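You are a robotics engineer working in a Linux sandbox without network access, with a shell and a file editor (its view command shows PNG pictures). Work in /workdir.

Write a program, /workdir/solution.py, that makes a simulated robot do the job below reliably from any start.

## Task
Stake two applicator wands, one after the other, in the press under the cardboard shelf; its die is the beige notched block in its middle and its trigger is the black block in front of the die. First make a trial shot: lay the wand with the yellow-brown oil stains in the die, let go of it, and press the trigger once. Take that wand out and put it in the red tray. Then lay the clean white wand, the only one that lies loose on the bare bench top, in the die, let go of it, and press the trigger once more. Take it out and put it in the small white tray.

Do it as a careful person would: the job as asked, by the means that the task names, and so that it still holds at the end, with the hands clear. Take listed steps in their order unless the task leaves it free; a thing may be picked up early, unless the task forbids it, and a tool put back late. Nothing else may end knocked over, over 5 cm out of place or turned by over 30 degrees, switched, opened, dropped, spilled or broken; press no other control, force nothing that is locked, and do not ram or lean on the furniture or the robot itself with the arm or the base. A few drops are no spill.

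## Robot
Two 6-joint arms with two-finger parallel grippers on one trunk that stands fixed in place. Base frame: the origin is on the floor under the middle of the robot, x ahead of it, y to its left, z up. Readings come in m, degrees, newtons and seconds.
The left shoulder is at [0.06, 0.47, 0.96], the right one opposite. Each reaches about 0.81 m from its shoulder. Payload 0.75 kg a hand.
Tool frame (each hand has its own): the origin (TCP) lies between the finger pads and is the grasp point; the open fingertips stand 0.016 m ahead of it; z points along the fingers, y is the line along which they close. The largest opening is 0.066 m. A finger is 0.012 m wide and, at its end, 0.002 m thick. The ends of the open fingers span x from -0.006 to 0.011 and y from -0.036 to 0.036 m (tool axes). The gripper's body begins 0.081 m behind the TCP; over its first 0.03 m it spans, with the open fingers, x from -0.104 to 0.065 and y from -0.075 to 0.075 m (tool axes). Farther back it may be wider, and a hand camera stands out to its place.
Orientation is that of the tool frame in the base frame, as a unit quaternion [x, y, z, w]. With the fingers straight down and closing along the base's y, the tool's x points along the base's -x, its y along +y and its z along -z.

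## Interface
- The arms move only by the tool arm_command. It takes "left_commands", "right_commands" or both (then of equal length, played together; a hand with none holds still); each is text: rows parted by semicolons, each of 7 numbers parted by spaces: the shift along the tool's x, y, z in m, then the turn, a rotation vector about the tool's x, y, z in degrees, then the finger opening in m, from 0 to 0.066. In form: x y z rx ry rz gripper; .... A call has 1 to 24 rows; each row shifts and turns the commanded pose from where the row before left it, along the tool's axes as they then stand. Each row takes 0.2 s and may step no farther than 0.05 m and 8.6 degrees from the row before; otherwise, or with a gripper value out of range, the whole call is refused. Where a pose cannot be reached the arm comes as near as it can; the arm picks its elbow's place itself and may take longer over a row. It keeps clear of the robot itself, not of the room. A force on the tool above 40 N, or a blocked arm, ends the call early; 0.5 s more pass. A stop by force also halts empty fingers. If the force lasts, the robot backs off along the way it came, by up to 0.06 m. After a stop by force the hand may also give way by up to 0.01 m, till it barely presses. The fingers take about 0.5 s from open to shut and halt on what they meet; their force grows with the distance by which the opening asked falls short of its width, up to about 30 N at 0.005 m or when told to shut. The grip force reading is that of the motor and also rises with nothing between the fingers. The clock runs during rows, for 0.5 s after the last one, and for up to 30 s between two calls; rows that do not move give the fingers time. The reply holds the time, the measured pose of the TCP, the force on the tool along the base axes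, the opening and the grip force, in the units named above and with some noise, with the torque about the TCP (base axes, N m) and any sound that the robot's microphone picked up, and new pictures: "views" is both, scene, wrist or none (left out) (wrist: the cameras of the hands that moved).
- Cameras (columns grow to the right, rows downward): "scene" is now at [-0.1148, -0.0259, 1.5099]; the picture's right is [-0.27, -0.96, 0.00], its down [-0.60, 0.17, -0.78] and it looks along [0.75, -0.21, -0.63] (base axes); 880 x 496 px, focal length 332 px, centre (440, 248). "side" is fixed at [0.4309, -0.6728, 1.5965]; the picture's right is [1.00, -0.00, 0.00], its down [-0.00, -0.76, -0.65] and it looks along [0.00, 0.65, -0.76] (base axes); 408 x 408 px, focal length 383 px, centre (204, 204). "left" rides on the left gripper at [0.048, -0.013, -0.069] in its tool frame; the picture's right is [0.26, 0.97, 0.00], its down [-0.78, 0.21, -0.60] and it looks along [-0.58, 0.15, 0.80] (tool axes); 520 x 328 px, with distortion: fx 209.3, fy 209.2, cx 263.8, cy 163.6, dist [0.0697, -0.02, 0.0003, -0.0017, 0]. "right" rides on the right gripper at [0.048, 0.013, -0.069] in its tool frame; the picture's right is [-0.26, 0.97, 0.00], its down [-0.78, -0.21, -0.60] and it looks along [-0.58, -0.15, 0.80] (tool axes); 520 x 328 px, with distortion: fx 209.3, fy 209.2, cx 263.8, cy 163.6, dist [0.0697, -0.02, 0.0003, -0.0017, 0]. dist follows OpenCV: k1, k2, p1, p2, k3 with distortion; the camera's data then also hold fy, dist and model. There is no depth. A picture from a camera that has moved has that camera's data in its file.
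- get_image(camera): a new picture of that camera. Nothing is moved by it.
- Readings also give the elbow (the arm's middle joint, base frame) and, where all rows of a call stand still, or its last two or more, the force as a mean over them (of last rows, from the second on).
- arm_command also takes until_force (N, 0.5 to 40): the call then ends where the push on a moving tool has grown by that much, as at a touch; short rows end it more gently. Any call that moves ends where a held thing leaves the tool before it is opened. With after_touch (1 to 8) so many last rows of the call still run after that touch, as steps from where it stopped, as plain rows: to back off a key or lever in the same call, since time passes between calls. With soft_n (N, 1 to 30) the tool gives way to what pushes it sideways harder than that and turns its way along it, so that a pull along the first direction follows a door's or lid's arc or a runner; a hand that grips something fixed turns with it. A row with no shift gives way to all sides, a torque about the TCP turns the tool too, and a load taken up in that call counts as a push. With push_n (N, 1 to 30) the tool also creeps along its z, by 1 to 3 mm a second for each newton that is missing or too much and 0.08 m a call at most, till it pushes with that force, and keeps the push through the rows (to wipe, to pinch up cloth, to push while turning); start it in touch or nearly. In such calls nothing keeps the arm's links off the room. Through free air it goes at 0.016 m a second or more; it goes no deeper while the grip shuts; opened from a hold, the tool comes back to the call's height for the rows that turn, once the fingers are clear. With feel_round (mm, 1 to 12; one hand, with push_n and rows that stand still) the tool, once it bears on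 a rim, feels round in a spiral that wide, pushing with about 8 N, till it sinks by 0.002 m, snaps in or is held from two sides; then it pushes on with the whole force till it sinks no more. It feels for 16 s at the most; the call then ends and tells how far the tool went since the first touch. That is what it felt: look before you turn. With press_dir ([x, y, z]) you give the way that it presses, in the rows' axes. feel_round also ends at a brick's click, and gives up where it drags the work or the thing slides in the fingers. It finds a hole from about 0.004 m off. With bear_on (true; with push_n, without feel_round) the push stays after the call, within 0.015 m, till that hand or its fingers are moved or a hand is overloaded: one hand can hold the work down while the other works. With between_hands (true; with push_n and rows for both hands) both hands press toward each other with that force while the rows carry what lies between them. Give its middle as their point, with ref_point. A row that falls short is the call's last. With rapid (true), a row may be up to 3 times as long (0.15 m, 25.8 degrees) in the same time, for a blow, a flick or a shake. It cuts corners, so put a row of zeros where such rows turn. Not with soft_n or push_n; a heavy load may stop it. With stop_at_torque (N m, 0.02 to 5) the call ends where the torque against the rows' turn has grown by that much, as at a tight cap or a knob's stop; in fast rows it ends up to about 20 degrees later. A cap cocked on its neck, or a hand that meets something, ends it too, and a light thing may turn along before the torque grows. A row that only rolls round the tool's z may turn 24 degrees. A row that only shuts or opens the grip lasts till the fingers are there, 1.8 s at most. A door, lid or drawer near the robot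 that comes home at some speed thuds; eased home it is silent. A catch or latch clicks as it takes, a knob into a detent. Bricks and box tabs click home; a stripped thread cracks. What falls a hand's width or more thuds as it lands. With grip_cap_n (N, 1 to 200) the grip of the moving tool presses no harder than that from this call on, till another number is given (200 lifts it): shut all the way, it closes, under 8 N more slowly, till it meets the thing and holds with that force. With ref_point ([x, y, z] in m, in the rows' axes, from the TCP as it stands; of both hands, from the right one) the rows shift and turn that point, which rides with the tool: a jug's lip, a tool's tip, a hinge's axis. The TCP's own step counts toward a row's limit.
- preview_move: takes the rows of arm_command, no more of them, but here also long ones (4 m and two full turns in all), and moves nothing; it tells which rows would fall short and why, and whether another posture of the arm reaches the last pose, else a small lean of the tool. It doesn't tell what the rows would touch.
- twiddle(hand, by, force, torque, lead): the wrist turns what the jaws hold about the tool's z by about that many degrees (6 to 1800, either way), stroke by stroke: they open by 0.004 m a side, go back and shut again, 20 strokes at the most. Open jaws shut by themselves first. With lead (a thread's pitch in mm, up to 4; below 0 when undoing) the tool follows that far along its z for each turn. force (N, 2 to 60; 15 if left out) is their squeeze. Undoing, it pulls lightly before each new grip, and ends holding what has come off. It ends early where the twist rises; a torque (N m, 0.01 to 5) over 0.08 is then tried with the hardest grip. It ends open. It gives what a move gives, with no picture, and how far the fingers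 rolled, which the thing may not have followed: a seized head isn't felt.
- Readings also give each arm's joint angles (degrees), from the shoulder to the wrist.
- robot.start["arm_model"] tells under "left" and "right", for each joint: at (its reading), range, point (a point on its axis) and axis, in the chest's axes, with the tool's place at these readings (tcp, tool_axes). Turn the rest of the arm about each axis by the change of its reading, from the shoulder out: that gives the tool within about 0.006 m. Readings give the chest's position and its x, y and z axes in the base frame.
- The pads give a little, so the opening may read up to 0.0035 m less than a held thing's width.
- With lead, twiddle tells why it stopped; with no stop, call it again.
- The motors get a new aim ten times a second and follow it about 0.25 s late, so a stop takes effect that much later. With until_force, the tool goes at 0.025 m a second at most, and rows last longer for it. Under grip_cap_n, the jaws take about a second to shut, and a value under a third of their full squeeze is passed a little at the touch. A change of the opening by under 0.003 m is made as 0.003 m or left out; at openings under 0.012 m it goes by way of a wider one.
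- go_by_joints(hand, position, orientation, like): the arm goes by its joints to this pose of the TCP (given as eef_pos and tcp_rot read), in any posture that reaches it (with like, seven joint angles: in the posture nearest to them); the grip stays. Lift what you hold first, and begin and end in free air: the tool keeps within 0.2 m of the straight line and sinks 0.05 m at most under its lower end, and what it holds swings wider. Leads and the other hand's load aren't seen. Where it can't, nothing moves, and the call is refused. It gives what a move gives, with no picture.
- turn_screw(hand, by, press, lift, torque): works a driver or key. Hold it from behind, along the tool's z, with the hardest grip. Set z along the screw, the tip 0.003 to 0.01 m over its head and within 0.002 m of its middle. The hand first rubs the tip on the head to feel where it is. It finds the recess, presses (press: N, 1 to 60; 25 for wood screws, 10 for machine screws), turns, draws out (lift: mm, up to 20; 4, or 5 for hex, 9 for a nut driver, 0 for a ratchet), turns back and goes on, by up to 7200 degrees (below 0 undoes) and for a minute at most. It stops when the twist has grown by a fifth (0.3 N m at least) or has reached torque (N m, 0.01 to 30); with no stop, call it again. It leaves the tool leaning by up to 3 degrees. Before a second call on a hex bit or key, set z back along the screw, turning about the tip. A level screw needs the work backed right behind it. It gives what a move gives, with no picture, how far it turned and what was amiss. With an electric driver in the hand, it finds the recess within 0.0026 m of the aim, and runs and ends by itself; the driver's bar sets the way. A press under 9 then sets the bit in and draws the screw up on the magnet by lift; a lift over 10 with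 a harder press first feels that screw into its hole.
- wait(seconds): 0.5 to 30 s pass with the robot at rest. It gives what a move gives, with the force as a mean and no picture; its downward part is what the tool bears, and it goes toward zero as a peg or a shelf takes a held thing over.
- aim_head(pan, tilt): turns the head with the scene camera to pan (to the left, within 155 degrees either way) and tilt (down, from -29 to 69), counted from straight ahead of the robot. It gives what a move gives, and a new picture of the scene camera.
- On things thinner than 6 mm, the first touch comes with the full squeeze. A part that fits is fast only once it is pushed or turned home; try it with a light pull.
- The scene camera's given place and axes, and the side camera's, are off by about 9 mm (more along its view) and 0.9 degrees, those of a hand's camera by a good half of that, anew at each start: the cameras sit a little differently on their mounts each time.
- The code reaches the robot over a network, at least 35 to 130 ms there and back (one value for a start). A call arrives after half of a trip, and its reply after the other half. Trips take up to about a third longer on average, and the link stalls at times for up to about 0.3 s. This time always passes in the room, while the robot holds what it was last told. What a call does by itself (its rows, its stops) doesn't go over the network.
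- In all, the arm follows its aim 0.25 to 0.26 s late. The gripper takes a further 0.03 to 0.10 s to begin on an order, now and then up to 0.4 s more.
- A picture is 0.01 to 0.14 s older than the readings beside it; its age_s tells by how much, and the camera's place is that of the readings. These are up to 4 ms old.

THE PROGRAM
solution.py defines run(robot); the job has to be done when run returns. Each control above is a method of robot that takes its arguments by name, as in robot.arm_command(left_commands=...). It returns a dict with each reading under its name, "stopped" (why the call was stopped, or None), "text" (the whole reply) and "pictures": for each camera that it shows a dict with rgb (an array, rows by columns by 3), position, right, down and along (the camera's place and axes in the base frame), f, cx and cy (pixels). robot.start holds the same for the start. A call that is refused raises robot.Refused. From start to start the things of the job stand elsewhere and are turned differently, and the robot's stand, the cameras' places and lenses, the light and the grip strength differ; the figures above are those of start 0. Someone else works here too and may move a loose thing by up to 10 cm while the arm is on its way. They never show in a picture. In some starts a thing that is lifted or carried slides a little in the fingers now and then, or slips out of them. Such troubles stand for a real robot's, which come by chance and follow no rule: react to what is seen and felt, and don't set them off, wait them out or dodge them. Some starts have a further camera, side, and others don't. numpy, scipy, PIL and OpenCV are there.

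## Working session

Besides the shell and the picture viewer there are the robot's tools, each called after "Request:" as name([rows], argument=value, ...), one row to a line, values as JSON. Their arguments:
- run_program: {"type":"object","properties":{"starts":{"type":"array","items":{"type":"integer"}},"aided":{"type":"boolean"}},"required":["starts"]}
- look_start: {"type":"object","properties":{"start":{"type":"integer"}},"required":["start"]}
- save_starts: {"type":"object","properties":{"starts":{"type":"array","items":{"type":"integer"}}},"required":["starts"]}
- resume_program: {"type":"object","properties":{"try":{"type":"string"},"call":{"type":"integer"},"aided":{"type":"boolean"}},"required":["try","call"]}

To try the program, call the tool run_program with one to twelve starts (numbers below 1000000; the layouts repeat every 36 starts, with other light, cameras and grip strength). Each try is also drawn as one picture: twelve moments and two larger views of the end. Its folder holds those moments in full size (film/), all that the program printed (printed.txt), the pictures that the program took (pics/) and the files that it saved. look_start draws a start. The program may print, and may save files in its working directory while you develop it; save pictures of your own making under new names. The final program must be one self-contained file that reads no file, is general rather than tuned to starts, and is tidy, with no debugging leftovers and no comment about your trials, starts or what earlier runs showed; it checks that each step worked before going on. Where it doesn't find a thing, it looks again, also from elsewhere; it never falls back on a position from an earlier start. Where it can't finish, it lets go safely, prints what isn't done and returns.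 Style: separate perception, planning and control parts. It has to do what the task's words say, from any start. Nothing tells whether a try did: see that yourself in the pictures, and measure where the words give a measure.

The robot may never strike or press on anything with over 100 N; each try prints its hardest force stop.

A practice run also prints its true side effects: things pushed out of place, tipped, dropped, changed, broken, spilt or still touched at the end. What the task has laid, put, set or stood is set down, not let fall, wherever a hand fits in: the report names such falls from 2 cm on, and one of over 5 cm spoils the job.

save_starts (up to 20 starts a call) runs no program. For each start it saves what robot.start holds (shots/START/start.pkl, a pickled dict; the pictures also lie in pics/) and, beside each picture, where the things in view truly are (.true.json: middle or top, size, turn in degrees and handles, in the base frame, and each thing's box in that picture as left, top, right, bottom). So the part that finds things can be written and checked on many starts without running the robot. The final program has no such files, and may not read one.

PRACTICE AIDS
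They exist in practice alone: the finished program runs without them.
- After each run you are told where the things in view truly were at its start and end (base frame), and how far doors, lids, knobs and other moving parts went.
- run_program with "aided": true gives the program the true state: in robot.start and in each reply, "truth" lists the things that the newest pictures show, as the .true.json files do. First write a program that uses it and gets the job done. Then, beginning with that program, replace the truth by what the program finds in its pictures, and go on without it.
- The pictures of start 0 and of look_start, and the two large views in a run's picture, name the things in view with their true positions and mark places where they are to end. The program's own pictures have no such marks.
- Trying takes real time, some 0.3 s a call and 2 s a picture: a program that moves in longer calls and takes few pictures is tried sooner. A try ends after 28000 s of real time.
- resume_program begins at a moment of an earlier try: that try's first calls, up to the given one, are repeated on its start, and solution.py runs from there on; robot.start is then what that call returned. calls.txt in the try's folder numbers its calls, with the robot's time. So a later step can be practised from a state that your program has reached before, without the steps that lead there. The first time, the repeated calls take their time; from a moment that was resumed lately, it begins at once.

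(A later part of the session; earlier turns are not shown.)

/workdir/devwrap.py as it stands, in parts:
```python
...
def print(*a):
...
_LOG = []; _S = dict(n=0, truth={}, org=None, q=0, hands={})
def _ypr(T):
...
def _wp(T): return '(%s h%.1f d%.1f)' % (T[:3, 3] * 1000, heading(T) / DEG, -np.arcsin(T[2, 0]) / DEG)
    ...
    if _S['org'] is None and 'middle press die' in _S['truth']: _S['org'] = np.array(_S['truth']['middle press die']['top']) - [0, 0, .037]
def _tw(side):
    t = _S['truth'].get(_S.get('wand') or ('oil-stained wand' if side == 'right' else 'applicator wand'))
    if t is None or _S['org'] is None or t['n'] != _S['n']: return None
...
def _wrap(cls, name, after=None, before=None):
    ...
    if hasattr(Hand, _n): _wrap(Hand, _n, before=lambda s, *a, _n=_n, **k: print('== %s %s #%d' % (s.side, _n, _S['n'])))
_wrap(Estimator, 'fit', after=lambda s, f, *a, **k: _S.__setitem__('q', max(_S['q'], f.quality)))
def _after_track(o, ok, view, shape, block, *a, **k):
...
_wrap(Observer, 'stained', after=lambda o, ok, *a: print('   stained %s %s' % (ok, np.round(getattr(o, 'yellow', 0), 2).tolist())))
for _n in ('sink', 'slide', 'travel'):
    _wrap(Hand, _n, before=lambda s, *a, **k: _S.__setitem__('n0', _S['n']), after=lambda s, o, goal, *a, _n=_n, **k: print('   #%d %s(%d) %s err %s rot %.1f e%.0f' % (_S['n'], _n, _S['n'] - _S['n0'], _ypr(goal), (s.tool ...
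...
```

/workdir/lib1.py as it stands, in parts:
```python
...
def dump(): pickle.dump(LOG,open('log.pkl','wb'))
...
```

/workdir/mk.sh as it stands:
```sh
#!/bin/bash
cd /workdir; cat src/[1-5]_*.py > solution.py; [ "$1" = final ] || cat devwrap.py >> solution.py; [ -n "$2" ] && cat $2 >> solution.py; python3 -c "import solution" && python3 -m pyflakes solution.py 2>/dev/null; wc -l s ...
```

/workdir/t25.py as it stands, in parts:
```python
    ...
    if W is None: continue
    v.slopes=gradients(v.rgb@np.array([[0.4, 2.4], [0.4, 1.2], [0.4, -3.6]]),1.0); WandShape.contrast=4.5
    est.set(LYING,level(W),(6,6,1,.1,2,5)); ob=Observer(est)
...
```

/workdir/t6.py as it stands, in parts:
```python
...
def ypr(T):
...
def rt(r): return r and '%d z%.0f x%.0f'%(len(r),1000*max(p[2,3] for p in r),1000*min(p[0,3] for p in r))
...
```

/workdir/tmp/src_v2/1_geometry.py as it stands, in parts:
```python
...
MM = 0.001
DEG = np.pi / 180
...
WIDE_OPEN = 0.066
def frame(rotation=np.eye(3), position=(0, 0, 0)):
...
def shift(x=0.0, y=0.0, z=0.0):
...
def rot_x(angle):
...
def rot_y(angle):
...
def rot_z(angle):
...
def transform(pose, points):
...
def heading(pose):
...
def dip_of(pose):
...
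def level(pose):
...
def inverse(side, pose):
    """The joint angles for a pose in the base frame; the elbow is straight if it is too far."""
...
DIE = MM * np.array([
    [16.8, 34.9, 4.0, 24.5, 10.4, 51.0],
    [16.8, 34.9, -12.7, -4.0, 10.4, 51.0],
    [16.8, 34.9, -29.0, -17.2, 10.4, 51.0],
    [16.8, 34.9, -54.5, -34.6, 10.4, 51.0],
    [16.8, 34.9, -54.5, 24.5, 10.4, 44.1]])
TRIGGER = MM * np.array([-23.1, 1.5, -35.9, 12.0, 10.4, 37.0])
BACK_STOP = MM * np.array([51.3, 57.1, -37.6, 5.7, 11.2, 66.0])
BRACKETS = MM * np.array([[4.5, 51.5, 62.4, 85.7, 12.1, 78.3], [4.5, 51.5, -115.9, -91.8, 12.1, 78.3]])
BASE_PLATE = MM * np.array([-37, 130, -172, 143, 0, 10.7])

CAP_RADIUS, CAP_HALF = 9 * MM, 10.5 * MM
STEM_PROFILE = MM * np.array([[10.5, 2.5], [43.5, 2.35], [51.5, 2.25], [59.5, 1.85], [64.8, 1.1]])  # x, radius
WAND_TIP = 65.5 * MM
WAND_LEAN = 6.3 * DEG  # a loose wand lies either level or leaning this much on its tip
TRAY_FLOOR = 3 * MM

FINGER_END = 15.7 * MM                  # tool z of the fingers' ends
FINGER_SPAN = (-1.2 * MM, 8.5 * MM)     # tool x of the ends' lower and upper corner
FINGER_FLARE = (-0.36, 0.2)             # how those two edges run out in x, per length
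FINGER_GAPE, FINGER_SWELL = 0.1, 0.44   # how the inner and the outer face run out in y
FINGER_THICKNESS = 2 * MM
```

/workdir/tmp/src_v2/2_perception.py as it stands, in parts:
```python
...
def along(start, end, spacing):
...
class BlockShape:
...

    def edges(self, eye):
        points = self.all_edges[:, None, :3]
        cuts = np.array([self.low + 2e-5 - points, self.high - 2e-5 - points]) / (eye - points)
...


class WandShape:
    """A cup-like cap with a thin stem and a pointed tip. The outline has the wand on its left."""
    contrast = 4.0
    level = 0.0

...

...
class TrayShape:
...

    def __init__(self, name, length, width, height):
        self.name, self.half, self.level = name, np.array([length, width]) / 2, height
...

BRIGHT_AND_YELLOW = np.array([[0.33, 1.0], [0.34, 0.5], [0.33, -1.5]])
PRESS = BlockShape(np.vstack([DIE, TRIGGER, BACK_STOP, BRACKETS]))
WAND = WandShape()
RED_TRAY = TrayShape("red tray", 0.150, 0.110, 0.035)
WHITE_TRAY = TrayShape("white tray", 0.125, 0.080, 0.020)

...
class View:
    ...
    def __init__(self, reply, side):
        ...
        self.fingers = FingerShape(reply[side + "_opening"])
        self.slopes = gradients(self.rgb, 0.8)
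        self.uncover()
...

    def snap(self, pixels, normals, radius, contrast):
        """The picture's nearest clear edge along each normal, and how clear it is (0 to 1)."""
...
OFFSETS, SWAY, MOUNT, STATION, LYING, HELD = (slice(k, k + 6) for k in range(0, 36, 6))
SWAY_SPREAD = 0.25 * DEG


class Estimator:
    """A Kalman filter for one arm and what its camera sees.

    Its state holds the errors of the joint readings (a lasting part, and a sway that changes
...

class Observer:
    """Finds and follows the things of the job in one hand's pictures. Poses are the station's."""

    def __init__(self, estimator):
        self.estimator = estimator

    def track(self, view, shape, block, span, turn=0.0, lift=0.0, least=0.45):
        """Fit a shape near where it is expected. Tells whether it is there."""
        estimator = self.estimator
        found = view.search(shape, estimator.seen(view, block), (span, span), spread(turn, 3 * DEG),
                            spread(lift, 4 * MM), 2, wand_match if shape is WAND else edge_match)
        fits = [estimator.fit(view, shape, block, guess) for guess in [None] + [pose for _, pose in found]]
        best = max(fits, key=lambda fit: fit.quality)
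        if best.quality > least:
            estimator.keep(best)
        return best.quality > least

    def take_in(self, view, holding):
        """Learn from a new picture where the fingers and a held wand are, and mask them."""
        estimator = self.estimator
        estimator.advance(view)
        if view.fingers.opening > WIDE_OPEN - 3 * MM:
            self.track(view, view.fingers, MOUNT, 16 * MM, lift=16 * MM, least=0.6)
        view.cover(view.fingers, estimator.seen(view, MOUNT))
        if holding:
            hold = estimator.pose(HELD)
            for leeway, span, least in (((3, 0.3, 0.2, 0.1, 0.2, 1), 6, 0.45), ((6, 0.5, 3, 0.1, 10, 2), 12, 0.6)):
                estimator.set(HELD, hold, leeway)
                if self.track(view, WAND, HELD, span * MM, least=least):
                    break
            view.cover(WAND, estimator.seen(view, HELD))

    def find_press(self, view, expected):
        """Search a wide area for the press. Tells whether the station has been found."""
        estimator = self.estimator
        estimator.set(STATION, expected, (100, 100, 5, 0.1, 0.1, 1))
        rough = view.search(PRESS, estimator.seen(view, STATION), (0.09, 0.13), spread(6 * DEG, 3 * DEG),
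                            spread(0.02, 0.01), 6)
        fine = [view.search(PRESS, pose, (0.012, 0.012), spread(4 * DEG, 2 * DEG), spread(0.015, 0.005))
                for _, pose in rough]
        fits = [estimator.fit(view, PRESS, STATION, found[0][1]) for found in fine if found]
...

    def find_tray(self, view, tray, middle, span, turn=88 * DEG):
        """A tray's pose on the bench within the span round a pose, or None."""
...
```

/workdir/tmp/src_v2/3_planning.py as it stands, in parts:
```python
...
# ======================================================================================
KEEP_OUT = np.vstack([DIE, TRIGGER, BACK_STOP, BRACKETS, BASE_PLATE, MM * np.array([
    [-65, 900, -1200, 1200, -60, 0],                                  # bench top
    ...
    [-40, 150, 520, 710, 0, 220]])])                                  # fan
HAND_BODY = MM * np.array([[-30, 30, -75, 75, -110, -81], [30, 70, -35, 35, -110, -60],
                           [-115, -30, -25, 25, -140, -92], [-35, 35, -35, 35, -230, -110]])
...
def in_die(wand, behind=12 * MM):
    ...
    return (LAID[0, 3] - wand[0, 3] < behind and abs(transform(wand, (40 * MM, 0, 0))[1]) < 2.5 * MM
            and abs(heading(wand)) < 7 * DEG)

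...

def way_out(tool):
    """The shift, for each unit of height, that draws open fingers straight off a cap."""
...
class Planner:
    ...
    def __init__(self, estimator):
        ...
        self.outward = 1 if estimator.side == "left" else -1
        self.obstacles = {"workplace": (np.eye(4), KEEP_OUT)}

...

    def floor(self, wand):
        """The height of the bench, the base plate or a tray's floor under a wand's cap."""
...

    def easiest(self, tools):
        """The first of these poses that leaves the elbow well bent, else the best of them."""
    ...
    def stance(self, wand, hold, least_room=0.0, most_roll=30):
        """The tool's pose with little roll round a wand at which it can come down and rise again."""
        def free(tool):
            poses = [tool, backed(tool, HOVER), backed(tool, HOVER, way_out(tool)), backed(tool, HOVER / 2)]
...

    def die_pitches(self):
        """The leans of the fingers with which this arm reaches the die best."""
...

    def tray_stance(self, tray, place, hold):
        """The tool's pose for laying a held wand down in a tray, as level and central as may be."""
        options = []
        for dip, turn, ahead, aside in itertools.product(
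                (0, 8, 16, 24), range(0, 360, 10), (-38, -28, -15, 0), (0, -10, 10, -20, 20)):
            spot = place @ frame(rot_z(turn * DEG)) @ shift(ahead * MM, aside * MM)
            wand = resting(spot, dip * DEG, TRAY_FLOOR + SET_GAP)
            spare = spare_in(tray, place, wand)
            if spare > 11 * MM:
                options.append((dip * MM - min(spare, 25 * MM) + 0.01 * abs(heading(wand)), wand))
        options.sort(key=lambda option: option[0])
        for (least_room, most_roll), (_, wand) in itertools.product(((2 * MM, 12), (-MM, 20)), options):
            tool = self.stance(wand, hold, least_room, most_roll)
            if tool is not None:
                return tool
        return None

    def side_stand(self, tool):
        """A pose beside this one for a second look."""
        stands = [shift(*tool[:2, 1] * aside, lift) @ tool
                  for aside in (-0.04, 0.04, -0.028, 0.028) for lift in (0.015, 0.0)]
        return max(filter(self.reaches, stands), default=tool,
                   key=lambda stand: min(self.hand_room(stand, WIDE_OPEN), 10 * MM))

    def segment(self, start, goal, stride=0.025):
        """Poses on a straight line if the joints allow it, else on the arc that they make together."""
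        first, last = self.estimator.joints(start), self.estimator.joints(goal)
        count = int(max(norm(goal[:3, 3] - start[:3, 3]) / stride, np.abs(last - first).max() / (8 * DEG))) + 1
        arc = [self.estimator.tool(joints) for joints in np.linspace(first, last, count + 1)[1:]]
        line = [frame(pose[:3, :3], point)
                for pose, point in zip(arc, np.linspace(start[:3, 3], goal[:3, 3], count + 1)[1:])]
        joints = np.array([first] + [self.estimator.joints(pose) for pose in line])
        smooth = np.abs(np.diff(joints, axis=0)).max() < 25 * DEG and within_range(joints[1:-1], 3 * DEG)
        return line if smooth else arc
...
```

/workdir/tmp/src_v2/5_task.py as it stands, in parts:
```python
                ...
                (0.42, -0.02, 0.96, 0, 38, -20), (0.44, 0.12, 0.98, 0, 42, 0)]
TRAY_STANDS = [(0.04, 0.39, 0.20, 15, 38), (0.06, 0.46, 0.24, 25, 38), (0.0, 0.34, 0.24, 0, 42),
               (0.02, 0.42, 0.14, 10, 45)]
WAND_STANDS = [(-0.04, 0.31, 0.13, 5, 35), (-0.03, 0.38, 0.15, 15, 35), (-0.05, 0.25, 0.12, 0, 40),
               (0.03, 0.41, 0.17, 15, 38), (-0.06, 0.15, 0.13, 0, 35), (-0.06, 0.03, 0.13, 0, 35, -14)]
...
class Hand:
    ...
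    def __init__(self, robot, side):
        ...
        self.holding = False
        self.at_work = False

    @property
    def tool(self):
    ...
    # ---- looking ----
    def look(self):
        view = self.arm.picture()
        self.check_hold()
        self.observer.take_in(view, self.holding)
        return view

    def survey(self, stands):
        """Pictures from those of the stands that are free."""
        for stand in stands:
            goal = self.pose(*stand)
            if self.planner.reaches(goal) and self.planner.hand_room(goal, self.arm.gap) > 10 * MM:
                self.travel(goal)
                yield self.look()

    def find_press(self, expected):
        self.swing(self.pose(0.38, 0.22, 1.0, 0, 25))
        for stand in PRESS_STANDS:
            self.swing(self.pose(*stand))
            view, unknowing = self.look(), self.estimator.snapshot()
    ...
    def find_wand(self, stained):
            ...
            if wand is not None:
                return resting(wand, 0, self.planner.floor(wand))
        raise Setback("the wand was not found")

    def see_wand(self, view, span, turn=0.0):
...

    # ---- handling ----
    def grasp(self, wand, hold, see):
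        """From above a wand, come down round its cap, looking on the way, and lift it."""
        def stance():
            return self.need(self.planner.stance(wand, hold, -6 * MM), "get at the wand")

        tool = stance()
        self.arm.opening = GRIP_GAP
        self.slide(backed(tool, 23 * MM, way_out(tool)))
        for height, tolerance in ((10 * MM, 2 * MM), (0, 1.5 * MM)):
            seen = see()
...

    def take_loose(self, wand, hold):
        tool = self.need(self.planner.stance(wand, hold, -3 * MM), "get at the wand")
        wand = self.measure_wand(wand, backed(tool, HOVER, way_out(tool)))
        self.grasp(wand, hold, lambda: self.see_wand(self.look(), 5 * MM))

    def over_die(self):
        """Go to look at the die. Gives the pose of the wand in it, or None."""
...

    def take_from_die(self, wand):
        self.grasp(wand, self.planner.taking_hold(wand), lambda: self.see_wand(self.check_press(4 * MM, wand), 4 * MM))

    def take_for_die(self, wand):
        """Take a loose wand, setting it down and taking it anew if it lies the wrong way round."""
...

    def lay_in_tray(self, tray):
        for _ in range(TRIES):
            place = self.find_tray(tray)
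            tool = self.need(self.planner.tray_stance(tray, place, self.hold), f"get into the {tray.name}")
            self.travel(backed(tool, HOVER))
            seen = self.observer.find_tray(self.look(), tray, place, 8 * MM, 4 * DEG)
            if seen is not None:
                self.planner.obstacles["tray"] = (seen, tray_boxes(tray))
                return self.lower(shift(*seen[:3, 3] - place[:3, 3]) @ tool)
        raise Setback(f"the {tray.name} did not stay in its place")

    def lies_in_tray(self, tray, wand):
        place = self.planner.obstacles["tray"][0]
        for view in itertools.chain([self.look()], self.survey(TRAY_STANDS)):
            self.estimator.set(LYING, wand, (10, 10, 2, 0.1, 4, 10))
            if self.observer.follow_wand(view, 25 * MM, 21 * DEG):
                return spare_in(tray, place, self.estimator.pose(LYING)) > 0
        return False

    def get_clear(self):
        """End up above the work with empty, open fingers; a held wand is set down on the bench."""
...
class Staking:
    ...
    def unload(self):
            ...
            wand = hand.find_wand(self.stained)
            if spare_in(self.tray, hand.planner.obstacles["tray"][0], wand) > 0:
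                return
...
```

View /workdir/tmp/m1.png

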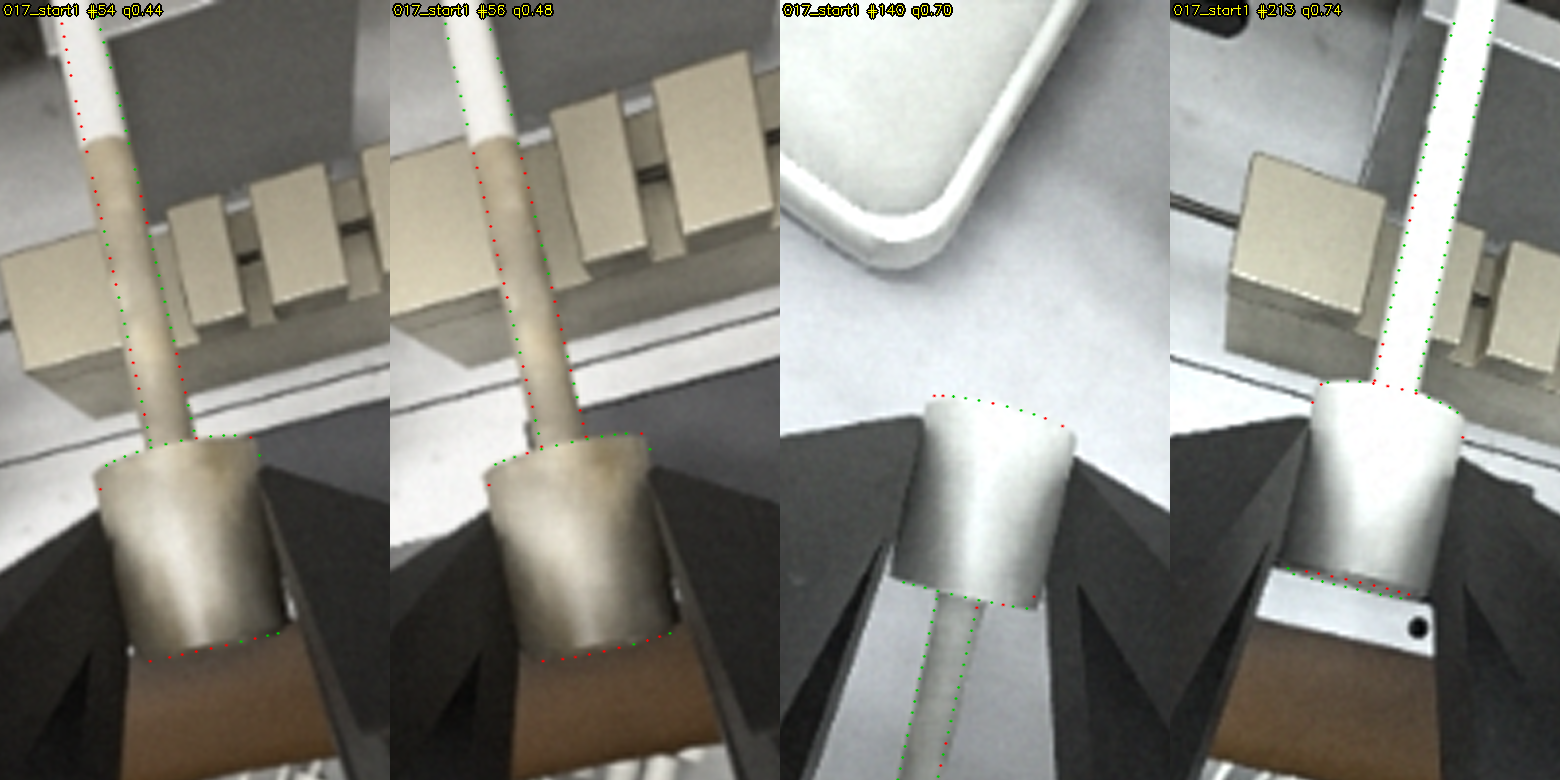

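```bash
cd /workdir && python3 - <<'E'
import re
def sub(f,a,b):
    s=open(f).read(); assert s.count(a)==1,(f,a[:60],s.count(a)); open(f,'w').write(s.replace(a,b))
def between(f,a,b,new):
    s=open(f).read(); i=s.index(a); j=s.index(b,i+1) if b else len(s); open(f,'w').write(s[:i]+new+s[j:])
G,P,L,C,T=['src/%s.py'%n for n in('1_geometry','2_perception','3_planning','4_control','5_task')]
# geometry: the workplace moves here
s=open(L).read(); i=s.index('KEEP_OUT = '); j=s.index('HAND_BODY = '); open(L,'w').write(s[:i]+s[j:])
sub(G,"BASE_PLATE = MM * np.array([-37, 130, -172, 143, 0, 10.7])\n","""BASE_PLATE = MM * np.array([-37, 130, -172, 143, 0, 10.7])
WORKPLACE = np.vstack([DIE, TRIGGER, BACK_STOP, BRACKETS, BASE_PLATE, MM * np.array([
    [-65, 900, -1200, 1200, -60, 0],                                  # bench top
    [-27, 60, 62, 211, 0, 26], [-27, 60, -237, -92, 0, 26],           # feet and bolts
    [4, 72, 87, 211, 0, 70], [4, 72, -237, -115, 0, 70],              # cylinders
    [35, 75, 90, 141, 0, 125], [35, 75, -169, -120, 0, 125],          # air fittings
    [-20, 52, 203, 213, 0, 65], [-20, 52, -239, -229, 0, 65],         # guards
    [-20, 4, 120, 211, 0, 43], [-20, 4, -237, -150, 0, 43],
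    [69, 432, -273, 343, 120, 150], [105, 432, -265, 315, 146, 260],  # loose shelf and its load
    [72, 432, -237, 204, 0, 125], [72, 432, 204, 296, 0, 65],         # under the shelf
    [225, 300, -355, -265, 0, 70],                                    # air valve
    [-18, 18, 402, 438, 0, 27], [60, 210, 450, 550, 0, 42],           # odds and ends
    [-40, 150, 520, 710, 0, 220]])])                                  # fan
""")
open(G,'a').write('''

def floor_under(points):
    """The height of the bench or of what stands on it under each point; -1 beyond the bench."""
    boxes = WORKPLACE[WORKPLACE[:, 4] < 0.1]
    places = points[..., None, :2]
    over = ((places > boxes[:, 0:4:2]) & (places < boxes[:, 1:4:2])).all(-1)
    return np.where(over, boxes[:, 5], -1).max(-1)
''')
# perception
sub(P,"    contrast = 4.0\n","    contrast = 4.5\n")
between(P,"    def __init__(self, name, length","    def edges(self, eye):\n        return self.rim",'''    def __init__(self, name, length, width, height, insets):
        self.name, self.half, self.level = name, np.array([length, width]) / 2, height
        sides = []
        for inset in insets:
            corners = [np.r_[(self.half - inset) * corner, height] for corner in ((1, 1), (-1, 1), (-1, -1), (1, -1))]
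            sides += [along(corners[k - 1], corners[k], 4 * MM)[2:-2] for k in range(4)]
        self.rim = np.vstack(sides)

''')
sub(P,"[[0.33, 1.0], [0.34, 0.5], [0.33, -1.5]]","[[0.4, 2.4], [0.4, 1.2], [0.4, -3.6]]")
sub(P,"0.110, 0.035)","0.110, 0.035, [0.3 * MM])"); sub(P,"0.080, 0.020)","0.080, 0.020, [0.3 * MM, 3 * MM])")
sub(P,"gradients(self.rgb, 0.8)","gradients(self.rgb @ BRIGHT_AND_YELLOW, 1.0)")
sub(P,'''    def snap(self''','''    def share(self, shape, pose):
        """How much of a shape's outline is in the picture and not hidden."""
        return self.shows(transform(pose, in_sight(shape, inv(pose)[:3, 3])[:, :3])).mean()

    def snap(self''')
between(P,"class Observer:",None,'''class Observer:
    """Finds and follows the things of the job in one hand's pictures. Poses are the station's."""

    def __init__(self, estimator):
        self.estimator = estimator

    def match(self, view, shape, block, span, turn=0.0, lift=0.0):
        """The best fit of a shape near where it is expected."""
        estimator = self.estimator
        found = view.search(shape, estimator.seen(view, block), (span, span), spread(turn, 3 * DEG),
                            spread(lift, 4 * MM), 2, wand_match if shape is WAND else edge_match)
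        return best_of(estimator.fit(view, shape, block, guess) for guess in [None] + [pose for _, pose in found])

    def accept(self, fit, least):
        if fit.quality > least:
            self.estimator.keep(fit)
        return fit.quality > least

    def take_in(self, view, holding):
        """Learn from a new picture where the fingers and a held wand are, and mask them."""
        estimator = self.estimator
        estimator.advance(view)
        if view.fingers.opening > WIDE_OPEN - 3 * MM:
            self.accept(self.match(view, view.fingers, MOUNT, 16 * MM, lift=16 * MM), 0.6)
        view.cover(view.fingers, estimator.seen(view, MOUNT))
        if holding:
            hold = estimator.pose(HELD)
            estimator.set(HELD, hold, (6, 0.5, 3, 0.1, 10, 2))
            slid = self.match(view, WAND, HELD, 12 * MM)
            estimator.set(HELD, hold, (3, 0.3, 0.2, 0.1, 0.2, 1))
            firm = self.match(view, WAND, HELD, 6 * MM)
            if not self.accept(slid, max(firm.quality + 0.2, 0.6)):
                self.accept(firm, 0.4)
            view.cover(WAND, estimator.seen(view, HELD))

    def find_press(self, view, expected):
        """Search a wide area for the press. Tells whether the station has been found."""
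        estimator = self.estimator
        estimator.set(STATION, expected, (100, 100, 5, 0.1, 0.1, 1))
        rough = view.search(PRESS, estimator.seen(view, STATION), (0.09, 0.13), spread(6 * DEG, 3 * DEG),
                            spread(0.02, 0.01), 6)
        fine = [view.search(PRESS, pose, (0.012, 0.012), spread(4 * DEG, 2 * DEG), spread(0.015, 0.005))
                for _, pose in rough]
        return self.accept(best_of(estimator.fit(view, PRESS, STATION, found[0][1]) for found in fine if found), 0.45)

    def follow_press(self, view, span, wand=None):
        """Fit the press anew, leaving out a wand that may lie in it."""
        hidden = view.hidden.copy()
        if wand is not None:
            view.cover(WAND, self.estimator.seen(view, STATION) @ wand)
        found = self.accept(self.match(view, PRESS, STATION, span, lift=span / 2), 0.4)
        view.hidden = hidden
        return found

    def find_tray(self, view, tray, middle):
        """The pose of a tray that stands on the bench round this point, or None."""
        def on_bench(places):
            return np.all([floor_under(places + middle + (x, y, 0)) == 0
                           for x, y in itertools.product((-0.025, 0.025), repeat=2)], 0)

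        camera = self.estimator.seen(view, STATION)
        for _, pose in view.search(tray, camera @ shift(*middle), (0.19, 0.19), spread(88 * DEG, 4 * DEG),
                                   count=4, allowed=on_bench):
            place = self.follow_tray(view, tray, inv(camera) @ pose) if view.share(tray, pose) > 0.6 else None
            if place is not None:
                return place
        return None

    def follow_tray(self, view, tray, place):
        self.estimator.set(LYING, place, (10, 10, 2, 0.5, 0.5, 5))
        if not self.accept(self.match(view, tray, LYING, 10 * MM, 3 * DEG), 0.68):
            return None
        place = level(self.estimator.pose(LYING))
        return shift(z=-place[2, 3]) @ place

    def find_wand(self, view, middle, stained):
        """The pose of a stained or a clean wand that lies on the bench or the press, or None."""
        camera = self.estimator.seen(view, STATION)
        for floor in (0.0, BASE_PLATE[5], TRIGGER[5]):
            found = view.search(WAND, camera @ shift(*middle, floor + CAP_RADIUS), (0.11, 0.13),
                                np.arange(0, 360, 6) * DEG, count=4, match=wand_match,
                                allowed=lambda places: floor_under(places[..., :2] + middle) == floor)
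            for score, pose in found:
                before = self.estimator.snapshot()
                wand = self.follow_wand(view, 6 * MM, 6 * DEG, inv(camera) @ pose, 0.68) if score > 0.3 else None
                if wand is not None and self.looks_like(view, stained):
                    return wand
                self.estimator.keep(before)
        return None

    def follow_wand(self, view, span, turn=0.0, near=None, least=0.5):
        """The pose of the wand that was last seen, or of one that is roughly near a pose, or None."""
        if near is not None:
            self.estimator.set(LYING, near, (10, 10, 3, 0.1, 7, 10))
        found = self.accept(self.match(view, WAND, LYING, span, turn), least)
        return self.estimator.pose(LYING) if found else None

    def sight_wand(self, view, near):
        """A wand's rough pose and the normal of the plane through it and the camera, or None."""
        estimator, before = self.estimator, self.estimator.snapshot()
        camera = inv(estimator.seen(view, STATION))
        found = self.follow_wand(view, 25 * MM, 18 * DEG, near, 0.6)
        wand = camera @ estimator.seen(view, LYING)
        estimator.keep(before)
        return None if found is None else (found, np.cross(wand[:3, 3] - camera[:3, 3], wand[:3, 0]))

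    def looks_like(self, view, stained):
        """Whether the wand last fitted may be the stained one, or the clean one, by its colour."""
        def yellowness(spots, percentile):
            colours = view.colours(transform(self.estimator.seen(view, LYING), MM * np.array(spots))) + 5
            return np.percentile(np.log(colours[:, 0] / colours[:, 2]), percentile)

        body = [(x, y, 8) for x in range(-8, 9, 2) for y in (-5, -2, 2, 5)] + [(x, 0, 2) for x in range(14, 40)]
        ground = [(x, y, -9) for x in range(15, 60, 3) for y in (-14, -9, 9, 14)]
        tint = yellowness(body, 75) - yellowness(ground, 35)
        return tint > 0.07 if stained else tint < 0.11
''')
sub(P,'''SWAY_SPREAD = 0.25 * DEG
''','''SWAY_SPREAD = 0.25 * DEG


def best_of(fits):
    return max(fits, key=lambda fit: fit.quality, default=Fit(0.0, None, None, None))
''')
# planning
sub(L,"(np.eye(4), KEEP_OUT)","(np.eye(4), WORKPLACE)")
between(L,"    def floor(self","    def easiest","""    def room_to_work(self, tool):
        \"\"\"The least room as the hand comes down to this pose and rises again; -1 out of reach.\"\"\"
        risen = backed(tool, HOVER, way_out(tool))
        poses = [tool, backed(tool, HOVER / 2), backed(tool, HOVER), risen]
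        joints = np.array([self.estimator.joints(pose) for pose in poses])
        if not within_range(joints) or np.ptp(joints, axis=0).max() > 60 * DEG:
            return -1.0
        return min(self.hand_room(risen, WIDE_OPEN), *map(self.hand_room, poses[:3]))

""")
between(L,"        def free(tool):","    def die_pitches",'''        tools = (wand @ frame(rot_x(roll * DEG)) @ inv(hold)
                 for roll in sorted(range(-most_roll, most_roll + 1, 2), key=abs))
        return self.easiest(tool for tool in tools if self.room_to_work(tool) > least_room)

''')
between(L,"    def tray_stance","    def segment",'''    def tray_stance(self, tray, place, hold):
        """The tool's pose for laying a held wand down in a tray: level, central and with room."""
        options = []
        for dip, turn, ahead, aside in itertools.product(
                (0, 8, 16, 22), range(0, 360, 10), (-42, -35, -28, -15, 0), (0, -8, 8, -16, 16)):
            spot = place @ frame(rot_z(turn * DEG)) @ shift(ahead * MM, aside * MM)
            wand = resting(spot, dip * DEG, TRAY_FLOOR + SET_GAP)
            spare = spare_in(tray, place, wand)
            if spare > 8 * MM:
                cost = 0.4 * dip + max(20 - spare / MM, 0) + 3 * abs(heading(wand))
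                options += [(cost + 0.2 * abs(roll), wand, roll) for roll in range(-24, 25, 6)]
        best = (np.inf, None)
        for cost, wand, roll in sorted(options, key=lambda option: option[0]):
            if cost > best[0]:
                break
            tool = wand @ frame(rot_x(roll * DEG)) @ inv(hold)
            room = self.room_to_work(tool)
            if room > -MM:
                unwinding = self.outward * self.estimator.joints(tool)[5] < 0
                best = min(best, (cost + 3 * max(5 - room / MM, 0) + 8 * unwinding, tool), key=lambda option: option[0])
        return best[1]

    def side_stands(self, wand, tool):
        """Two poses that are rolled from this one to either side round a wand."""
        def rolled(angles):
            return [wand @ frame(rot_x(angle * DEG)) @ inv(wand) @ tool for angle in angles]

        spin, least = self.estimator.joints(tool)[5], min(self.hand_room(tool, WIDE_OPEN), 6 * MM)
        return [next((stand for stand in rolled(sign * np.array([16, 12, 8, 4]))
                      if self.reaches(stand) and abs(self.estimator.joints(stand)[5] - spin) < np.pi
                      and self.hand_room(stand, WIDE_OPEN) >= least), tool) for sign in (1, -1)]

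''')
sub(L,'''def way_out(tool):''','''def lying(wand, dip):
    """The pose of a wand at this spot and dip when its cap rests on what is under it."""
    wand = level(wand) @ frame(rot_y(dip))
    return shift(z=floor_under(wand[:3, 3]) - transform(wand, WAND.hulls()[0])[:, 2].min()) @ wand


def way_out(tool):''')
# task
between(T,"TRAY_STANDS =","WAND_STANDS",'''TRAY_STANDS = [(0.04, 0.39, 0.20, 15, 38), (-0.02, 0.46, 0.22, 25, 38), (-0.03, 0.30, 0.22, 0, 38),
               (0.04, 0.44, 0.22, 40, 38), (-0.08, 0.39, 0.20, 15, 38), (0.02, 0.32, 0.24, 5, 45),
               (-0.09, 0.45, 0.20, 30, 38), (0.02, 0.42, 0.14, 15, 45)]
''')
between(T,"    def look(self):","    def find_press",'''    def look(self):
        self.view = self.arm.picture()
        self.check_hold()
        self.observer.take_in(self.view, self.holding)
        return self.view

    def survey(self, stands, shape=None, place=None):
        """Pictures from those of the stands that are free, first those that show this shape best."""
        goals = [self.pose(*stand) for stand in stands]
        if place is not None:
            mount = self.estimator.pose(MOUNT)
            goals.sort(key=lambda goal: -self.view.share(shape, inv(goal @ mount) @ place))
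        for goal in goals:
            if self.planner.reaches(goal) and self.planner.hand_room(goal, self.arm.gap) > 10 * MM:
                self.travel(goal)
                yield self.look()

''')
sub(T,"        self.at_work = False\n","        self.at_work = False\n        self.view = self.tray_place = None\n")
between(T,"    def find_tray(self","    # ---- handling",'''    def note_tray(self, tray, place):
        """Keep clear of the tray from now on, if it was seen. Tells whether it was."""
        if place is not None:
            self.tray_place = place
            self.planner.obstacles["tray"] = (place, tray_boxes(tray))
        return place is not None

    def find_tray(self, tray):
        for view in self.survey(TRAY_STANDS, tray, self.tray_place):
            if self.note_tray(tray, self.observer.find_tray(view, tray, (0.13, self.outward * 0.4, 0))):
                return
        raise Setback(f"the {tray.name} was not found")

    def find_wand(self, stained):
        for view in self.survey(WAND_STANDS):
            wand = self.observer.find_wand(view, self.tool[:2, 3] + (0.07, 0), stained)
            if wand is not None:
                return lying(wand, 0)
        raise Setback("the wand was not found")

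    def see_wand(self, view, span):
        wand = self.observer.follow_wand(view, span, 3 * DEG)
        if wand is None:
            raise Setback("the wand is not where it was")
        return wand

    def see_in_die(self):
        """The pose of a wand that lies in the die or askew on top of it, or None."""
        view = self.check_press(8 * MM, LAID)
        self.estimator.set(LYING, LAID, (4, 3, 0.3, 0.1, 0.3, 4))
        wand = self.observer.follow_wand(view, 12 * MM, 6 * DEG)
        if wand is not None and in_die(wand):
            return level(wand)
        return self.observer.follow_wand(view, 20 * MM, 30 * DEG, lying(LAID, -8 * DEG), 0.6)

    def measure_wand(self, wand, hold):
        """A loose wand's pose. Only pictures from two sides tell how it dips, and so how far off it is."""
        tool = self.need(self.planner.stance(wand, hold, -6 * MM), "get at the wand")
        planes = []
        for stand in self.planner.side_stands(wand, backed(tool, HOVER, way_out(tool))):
            self.travel(stand)
            sighting = self.observer.sight_wand(self.look(), wand)
            if sighting is None:
                raise Setback("the wand is not where it was")
            wand = sighting[0]
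            planes.append(sighting[1] / norm(sighting[1]))
        axis = np.cross(*planes)
        dip = -np.arctan(axis[2] / (axis @ level(wand)[:3, 0])) if norm(axis) > 0.1 else 0.0
        if dip > -4 * DEG:
            dip = WAND_LEAN * (dip > 0.4 * WAND_LEAN)
        self.estimator.set(LYING, lying(wand, dip), (6, 6, 0.3, 0.1, 0.2, 3))
        return self.see_wand(self.view, 10 * MM)

''')
sub(T,'''        def stance():
            return self.need(self.planner.stance(wand, hold, -6 * MM), "get at the wand")

        tool = stance()
        self.arm.opening = GRIP_GAP
        self.slide(backed(tool, 23 * MM, way_out(tool)))
''','''        tool = self.need(self.planner.stance(wand, hold, -6 * MM), "get at the wand")
        self.arm.opening = GRIP_GAP
        self.slide(backed(tool, 23 * MM, way_out(tool)))
''')
between(T,"    def take_loose","    def over_die",'''    def take_loose(self, wand, hold):
        self.grasp(self.measure_wand(wand, hold), hold, lambda: self.see_wand(self.look(), 6 * MM))

''')
sub(T,'''    def take_from_die(self, wand):
''','''    def take_from_die(self, wand):
        if not in_die(wand):
            wand = self.measure_wand(wand, self.planner.taking_hold(wand))
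''')
sub(T,"return resting(wand, 0, self.planner.floor(wand))\n\n    def put_down","return lying(wand, 0)\n\n    def put_down")
between(T,"    def lay_in_tray","    def get_clear",'''    def lay_in_tray(self, tray):
        for _ in range(TRIES):
            self.find_tray(tray)
            place = self.tray_place
            tool = self.need(self.planner.tray_stance(tray, place, self.hold), f"get into the {tray.name}")
            self.travel(backed(tool, HOVER))
            if self.note_tray(tray, self.observer.follow_tray(self.look(), tray, place)):
                return self.lower(shift(*self.tray_place[:3, 3] - place[:3, 3]) @ tool)
        raise Setback(f"the {tray.name} did not stay in its place")

    def lies_in_tray(self, tray, wand):
        for view in itertools.chain([self.look()], self.survey(TRAY_STANDS[:4], WAND, wand)):
            seen = self.observer.follow_wand(view, 25 * MM, 21 * DEG, wand, 0.6)
            if seen is not None:
                return spare_in(tray, self.tray_place, seen) > 0
        return False

''')
sub(T,'hand.planner.obstacles["tray"][0], wand)','hand.tray_place, wand)')
sub(L,'''            and abs(heading(wand)) < 7 * DEG)''','''            and abs(heading(wand)) < 7 * DEG and abs(dip_of(wand)) < 3 * DEG)''')
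# dev wrapper
D='devwrap.py'
between(D,"_wrap(Estimator, 'fit'","for _n in ('sink'",'''def _after_match(o, fit, view, shape, block, *a, **k):
    e = o.estimator; s = _S['hands'][e.side]; was = e.snapshot(); e.keep(fit)
    _LOG.append(dict(n=_S['n'], name='track', side=s.side, block=block, shape=getattr(shape, 'name', type(shape).__name__), fit=tuple(fit), before=tuple(was), ok=True, q=fit.quality, holding=s.holding, obstacles=dict(s.planner.obstacles)))
    m = '   #%d %s q%.2f' % (_S['n'], {MOUNT.start: 'fing', STATION.start: 'press', LYING.start: 'lying' if shape is WAND else 'tray', HELD.start: 'held'}[block.start], fit.quality)
    if shape is WAND:
        W = e.pose(LYING) if block == LYING else s.tool @ e.pose(HELD)
        m += ' ' + _wp(W)
        t = _tw(_S.get('cur') or s.side)
        if t: m += ' true %s err %s tilt %s' % ((t[0] * 1000).round().astype(int), (transform(W, [.0165, 0, 0]) - t[0]) * 1000, t[2])
        m += ' intool %s' % (transform(inv(s.tool) @ W, [0, 0, 0]) * 1000)
    elif block == LYING: m += ' ' + _wp(e.pose(LYING))
    elif block == STATION: m += ' tool ' + _ypr(s.tool)
    e.keep(was)
    if block == MOUNT and fit.quality > .7: return
    print(m)
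_wrap(Observer, 'match', after=_after_match)
_wrap(Observer, 'find_press', after=lambda o, ok, *a: print('   #%d wide press %s' % (_S['n'], ok)))
_wrap(Observer, 'looks_like', after=lambda o, ok, v, st: print('   looks_like %s %s' % (st, ok)))
''')
sub(D,"def _tw(side):\n","def _tw(side):\n")
E
./mk.sh; cat t6.py
```

```text
1523 solution.py
from dv import *
st=pickle.load(open('shots/0/start.pkl','rb'))
def ypr(T):
    R=T[:3,:3]@np.diag([1.,-1,-1]); a=Rotation.from_matrix(R).as_euler('ZXY',degrees=True); return '(%s y%.0f p%.0f r%.0f)'%(' '.join(map(str,(T[:3,3]*1000).round().astype(int))),a[0],-a[2],a[1])
def rt(r): return r and '%d z%.0f x%.0f'%(len(r),1000*max(p[2,3] for p in r),1000*min(p[0,3] for p in r))
def check(s,side,org,W,place):
    t0=time.time(); shape=RED_TRAY if side=='right' else WHITE_TRAY
    est=Estimator(side,st); est.set(STATION,shift(*org),(1,)*6); P=Planner(est); P.obstacles['tray']=(place,tray_boxes(shape)); up=shift(z=HOVER)
    pit=P.die_pitches(); H=P.holds_for(W,pit); m='%d %s'%(s,side[0]); bad=False
    if not H:
        pl=P.set_down(W,P.all_holds(W))
        if pl is None: return m+' NO PLAN %d holds'%len(P.all_holds(W)),True
        A=P.stance(W,pl[0]); B=P.stance(pl[1],pl[0]); r=P.route(up@A,up@B,.018,pl[0]); bad|=r is None
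        m+=' pick %s set %s cap%.0f h%.0f d%.0f [%s]'%(ypr(A),ypr(B),pl[1][0,3]*1000,heading(pl[1])/DEG,dip_of(pl[1])/DEG,rt(r)); W=resting(pl[1],0,0); H=P.holds_for(W,pit)
    A=P.stance(W,H[0]); D=P.laying_stance(H[0]); r=P.route(up@A,up@D,.018,H[0]); bad|=r is None; m+=' die %s e%.0f [%s]'%(ypr(D),est.joints(D)[2]/DEG,rt(r))
    h=P.taking_hold(LAID); D=P.stance(LAID,h,-.006); m+=' room%.1f'%(1000*P.hand_room(D))
    T=P.tray_stance(shape,place,h)
    if T is None: m+=' NO TRAY'; bad=True
    else: r=P.route(up@D,up@T,.018,h); bad|=r is None; m+=' tray %s [%s]'%(ypr(T),rt(r))
    return m+' t%.1f'%(time.time()-t0),bad
def layout(s,side):
    org=np.array(true_start(s,'middle press die')['top'])-[0,0,.037]; t=true_start(s,'reject tray' if side=='right' else 'weighing tray')
    return org,true_wand(s,side,org),frame(rot_z(t['yaw']*DEG),np.r_[np.array(t['centre'][:2])-org[:2],0])
if __name__=='__main__':
  for s in eval(sys.argv[1]):
    for side in ('right','left'):
        m,bad=check(s,side,*layout(s,side)); print('BAD' if bad else '',m)
```

```bash
cd /workdir && python3 - <<'E'
s=open('t6.py').read()
s=s.replace("m+=' tray %s [%s]'%(ypr(T),rt(r))","m+=' tray %s sp%.0f room%.1f spare%.0f [%s]'%(ypr(T),est.joints(T)[5]/DEG,1000*P.room_to_work(T),1000*spare_in(shape,place,T@h),rt(r))")
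s=s.replace("m+=' room%.1f'%(1000*P.hand_room(D))","m+=' room%.1f/%.1f'%(1000*P.hand_room(D),1000*P.room_to_work(D))")
open('t6.py','w').write(s)
E
(python3 t6.py "[4,11,0]" & python3 t6.py "[1,17,28,31]"; wait) | cut -c1-260
```

```text
 4 r pick (-20 -282 20 y-90 p10 r0) set (-20 -285 23 y-0 p10 r0) cap-15 h0 d-0 [12 z68 x-20] die (-22 -2 58 y-0 p33 r12) e38 [18 z103 x-50] room2.9/2.9 tray (83 -400 27 y-26 p27 r-0) sp-105 room6.5 spare22 [27 z110 x-50] t4.8
BAD 4 l pick (17 312 19 y19 p30 r-0) set (-11 361 26 y-165 p10 r0) cap-15 h15 d-20 [23 z95 x-50] die (-22 0 58 y-0 p33 r0) e66 [22 z103 x-50] room4.4/4.4 NO TRAY t25.5
 11 r pick (-20 -282 20 y-90 p10 r0) set (-10 -433 23 y-30 p10 r2) cap-5 h-30 d-0 [11 z68 x-19] die (-22 0 58 y-0 p33 r0) e65 [24 z103 x-50] room4.4/4.4 tray (43 -342 36 y-6 p19 r0) sp-163 room5.5 spare14 [23 z110 x-50] t27.6
 11 l pick (18 312 19 y19 p30 r-0) set (-22 332 26 y-151 p10 r2) cap-25 h30 d-20 [27 z95 x-50] die (-22 5 58 y1 p33 r-30) e28 [19 z110 x-50] room0.2/0.2 tray (80 392 27 y-10 p35 r0) sp152 room0.7 spare17 [25 z101 x-50] t16.9
 0 r pick (-20 -282 20 y-90 p10 r0) set (-20 -344 23 y-15 p10 r0) cap-15 h-15 d-0 [11 z68 x-20] die (-22 0 58 y-0 p33 r0) e62 [21 z103 x-50] room4.4/4.4 tray (118 -339 36 y79 p19 r0) sp93 room4.8 spare17 [34 z100 x-90] t65.1
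 0 l pick (18 312 19 y19 p30 r-0) set (-22 332 26 y-151 p10 r2) cap-25 h30 d-20 [25 z95 x-50] die (-22 1 58 y0 p33 r-6) e36 [18 z103 x-50] room3.1/3.1 tray (72 380 26 y-7 p27 r-18) sp-142 room2.1 spare14 [45 z140 x-35] t31.0
 1 r pick (-20 -282 20 y-90 p10 r0) set (-20 -285 23 y-0 p10 r0) cap-15 h0 d-0 [12 z68 x-20] die (-22 0 58 y-0 p33 r0) e62 [19 z103 x-50] room4.4/4.4 tray (150 -433 24 y-9 p35 r0) sp-145 room6.3 spare25 [33 z140 x-50] t2.6
 1 l pick (18 312 19 y19 p30 r-0) set (-22 332 26 y-151 p10 r2) cap-25 h30 d-20 [25 z95 x-50] die (-22 1 58 y0 p33 r-6) e36 [18 z103 x-50] room3.1/3.1 tray (72 380 26 y-7 p27 r-18) sp-142 room2.1 spare14 [45 z140 x-35] t29.7
 17 r pick (-20 -282 20 y-90 p10 r0) set (-30 -285 23 y-0 p10 r0) cap-25 h0 d-0 [12 z68 x-30] die (-22 -1 58 y-0 p33 r6) e38 [17 z103 x-50] room3.4/3.4 tray (124 -406 24 y-4 p35 r0) sp-146 room6.3 spare25 [28 z100 x-50] t2.8
 17 l pick (18 312 19 y19 p30 r-0) set (-22 332 26 y-151 p10 r2) cap-25 h30 d-20 [26 z95 x-50] die (-22 0 58 y0 p33 r-2) e38 [19 z103 x-50] room4.4/4.4 tray (78 384 23 y-20 p35 r-6) sp-120 room0.8 spare19 [42 z140 x-35] t25.5
 28 r pick (-20 -282 20 y-90 p10 r0) set (-20 -285 23 y-0 p10 r0) cap-15 h0 d-0 [12 z68 x-20] die (-22 0 58 y-0 p33 r0) e45 [18 z103 x-50] room4.4/4.4 tray (54 -434 26 y-1 p27 r0) sp-157 room5.4 spare35 [28 z110 x-50] t3.4
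BAD 28 l pick (17 312 19 y19 p30 r-0) set (-11 361 26 y-165 p10 r0) cap-15 h15 d-20 [23 z95 x-50] die (-22 0 58 y-0 p33 r0) e50 [21 z103 x-50] room4.4/4.4 NO TRAY t36.7
 31 r pick (-20 -282 20 y-90 p10 r0) set (-10 -327 23 y-30 p10 r0) cap-5 h-30 d-0 [10 z68 x-20] die (-22 0 58 y-0 p33 r0) e65 [20 z103 x-50] room4.4/4.4 tray (110 -345 36 y66 p19 r0) sp103 room4.8 spare17 [38 z140 x-23] t58.0
 31 l pick (18 312 19 y19 p30 r-0) set (-22 332 26 y-151 p10 r2) cap-25 h30 d-20 [27 z95 x-50] die (-22 5 58 y1 p33 r-30) e28 [19 z110 x-50] room0.2/0.2 tray (80 392 27 y-10 p35 r0) sp152 room0.7 spare17 [25 z101 x-50] t15.4
```

```bash
cd /workdir && cat > exp4.py <<'E'

def _run(robot):
    right, left = Hand(robot, "right"), Hand(robot, "left")
    left.park(); right.park()
    left.find_press(shift(0.51, 0.0, 0.75)); left.withdraw()
    r = robot.aim_head(pan=25, tilt=42)
    eye = np.array(r['pictures']['scene']['position'])
    left.set_fingers(0.026)
    out = []
    for spin in (0, 45, 90, 135, 180, 225, 270):
        mid = np.array([0.22, 0.16, 1.18])
        x = (eye - mid) / norm(eye - mid); z = np.cross(x, UP); z /= norm(z)
        if z[1] > 0: z = -z
        R = np.c_[x, np.cross(z, x), z] @ rot_z(spin * DEG)
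        goal = frame(R, mid + 0.07 * z)
        j = inverse('left', goal); print('joints', spin, (j / DEG).round())
        if not within_range(j): continue
        left.swing(goal)
        r = robot.get_image(camera='scene')
        out.append((spin, r['pictures']['scene'], left.estimator.pose(STATION) @ left.tool))
    _pk.dump(out, open('hand.pkl', 'wb'))
E
./mk.sh dev exp4.py
```

```text
1544 solution.py
```

Request:
run_program(starts=[1], aided=true)

```text
start 1: the program ran to its end; ended at 68 s after 29 calls; force stops 0; side effects: none; picture: runs/019_start1/film.png
truly, at the start (base frame, m): oil-stained wand middle [0.465, -0.347, 0.759], turned 0.0 degrees; middle press die top [0.485, -0.043, 0.787], turned -90.0 degrees; middle press trigger middle [0.474, -0.055, 0.785], slid to -0.0 (shut 0.0, open 0.003); reject tray middle [0.658, -0.48, 0.767], turned -9.0 degrees; applicator wand middle [0.495, 0.266, 0.759], turned -71.0 degrees; weighing tray middle [0.6, 0.335, 0.76], turned 0.0 degrees; flocked tip middle [0.461, 0.255, 0.759], turned -71.0 degrees; masking tape roll middle [0.604, 0.208, 0.803], turned -20.0 degrees; staking pin middle [0.511, -0.122, 0.796], slid to -0.0 (shut 0.0, open 0.006); wide tape roll middle [0.603, 0.206, 0.772], turned -70.0 degrees; wand stem middle [0.696, 0.119, 0.905], turned 128.0 degrees; square bottle cap middle [0.485, 0.377, 0.763], turned -42.0 degrees; wand stem middle [0.708, 0.069, 0.905], turned 118.0 degrees; wand stem middle [0.694, 0.095, 0.905], turned -72.0 degrees; flocked tip middle [0.465, -0.382, 0.759], turned 0.0 degrees; wand stem middle [0.696, 0.002, 0.905], turned 146.0 degrees
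truly, at the end (base frame, m): oil-stained wand middle [0.465, -0.347, 0.759], turned 0.0 degrees; middle press die top [0.485, -0.043, 0.787], turned -90.0 degrees; middle press trigger middle [0.474, -0.055, 0.785], slid to -0.0 (shut 0.0, open 0.003); reject tray middle [0.658, -0.48, 0.767], turned -9.0 degrees; applicator wand middle [0.495, 0.266, 0.759], turned -71.0 degrees; weighing tray middle [0.6, 0.335, 0.76], turned 0.0 degrees; flocked tip middle [0.465, -0.382, 0.759], turned 0.0 degrees
truly, parts that move: middle press trigger slides from 0 (shut) to 3 (open) mm: -0 at the start, -0 to -0 on the way, -0 at the end; staking pin slides from 0 (shut) to 6 (open) mm: -0 at the start, -0 to -0 on the way, -0 at the end; fan head turns from 0 (shut) to 45 (open) degrees: -0 at the start, -0 to -0 on the way, -0 at the end; fan rotor turns from 0 (shut) to 360 (open) degrees: 0 at the start, 0 to 0 on the way, 0 at the end
joints 0 [ -58.  -13.  118. -140.   20.    9.] | joints 45 [ -58.  -13.  118. -140.   20.   54.] | joints 90 [ -58.  -13.  118. -140.   20.   99.] | joints 135 [ -58.  -13.  118. -140.   20.  144.] | joints 180 [ -58.  -13.  118. -140.   20. -171.] | joints 225 [ -58.  -13.  118. -140.   20. -126.] | joints 270 [ -58.  -13.  118. -140.   20.  -81.] | calls 29 cpu 7
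```

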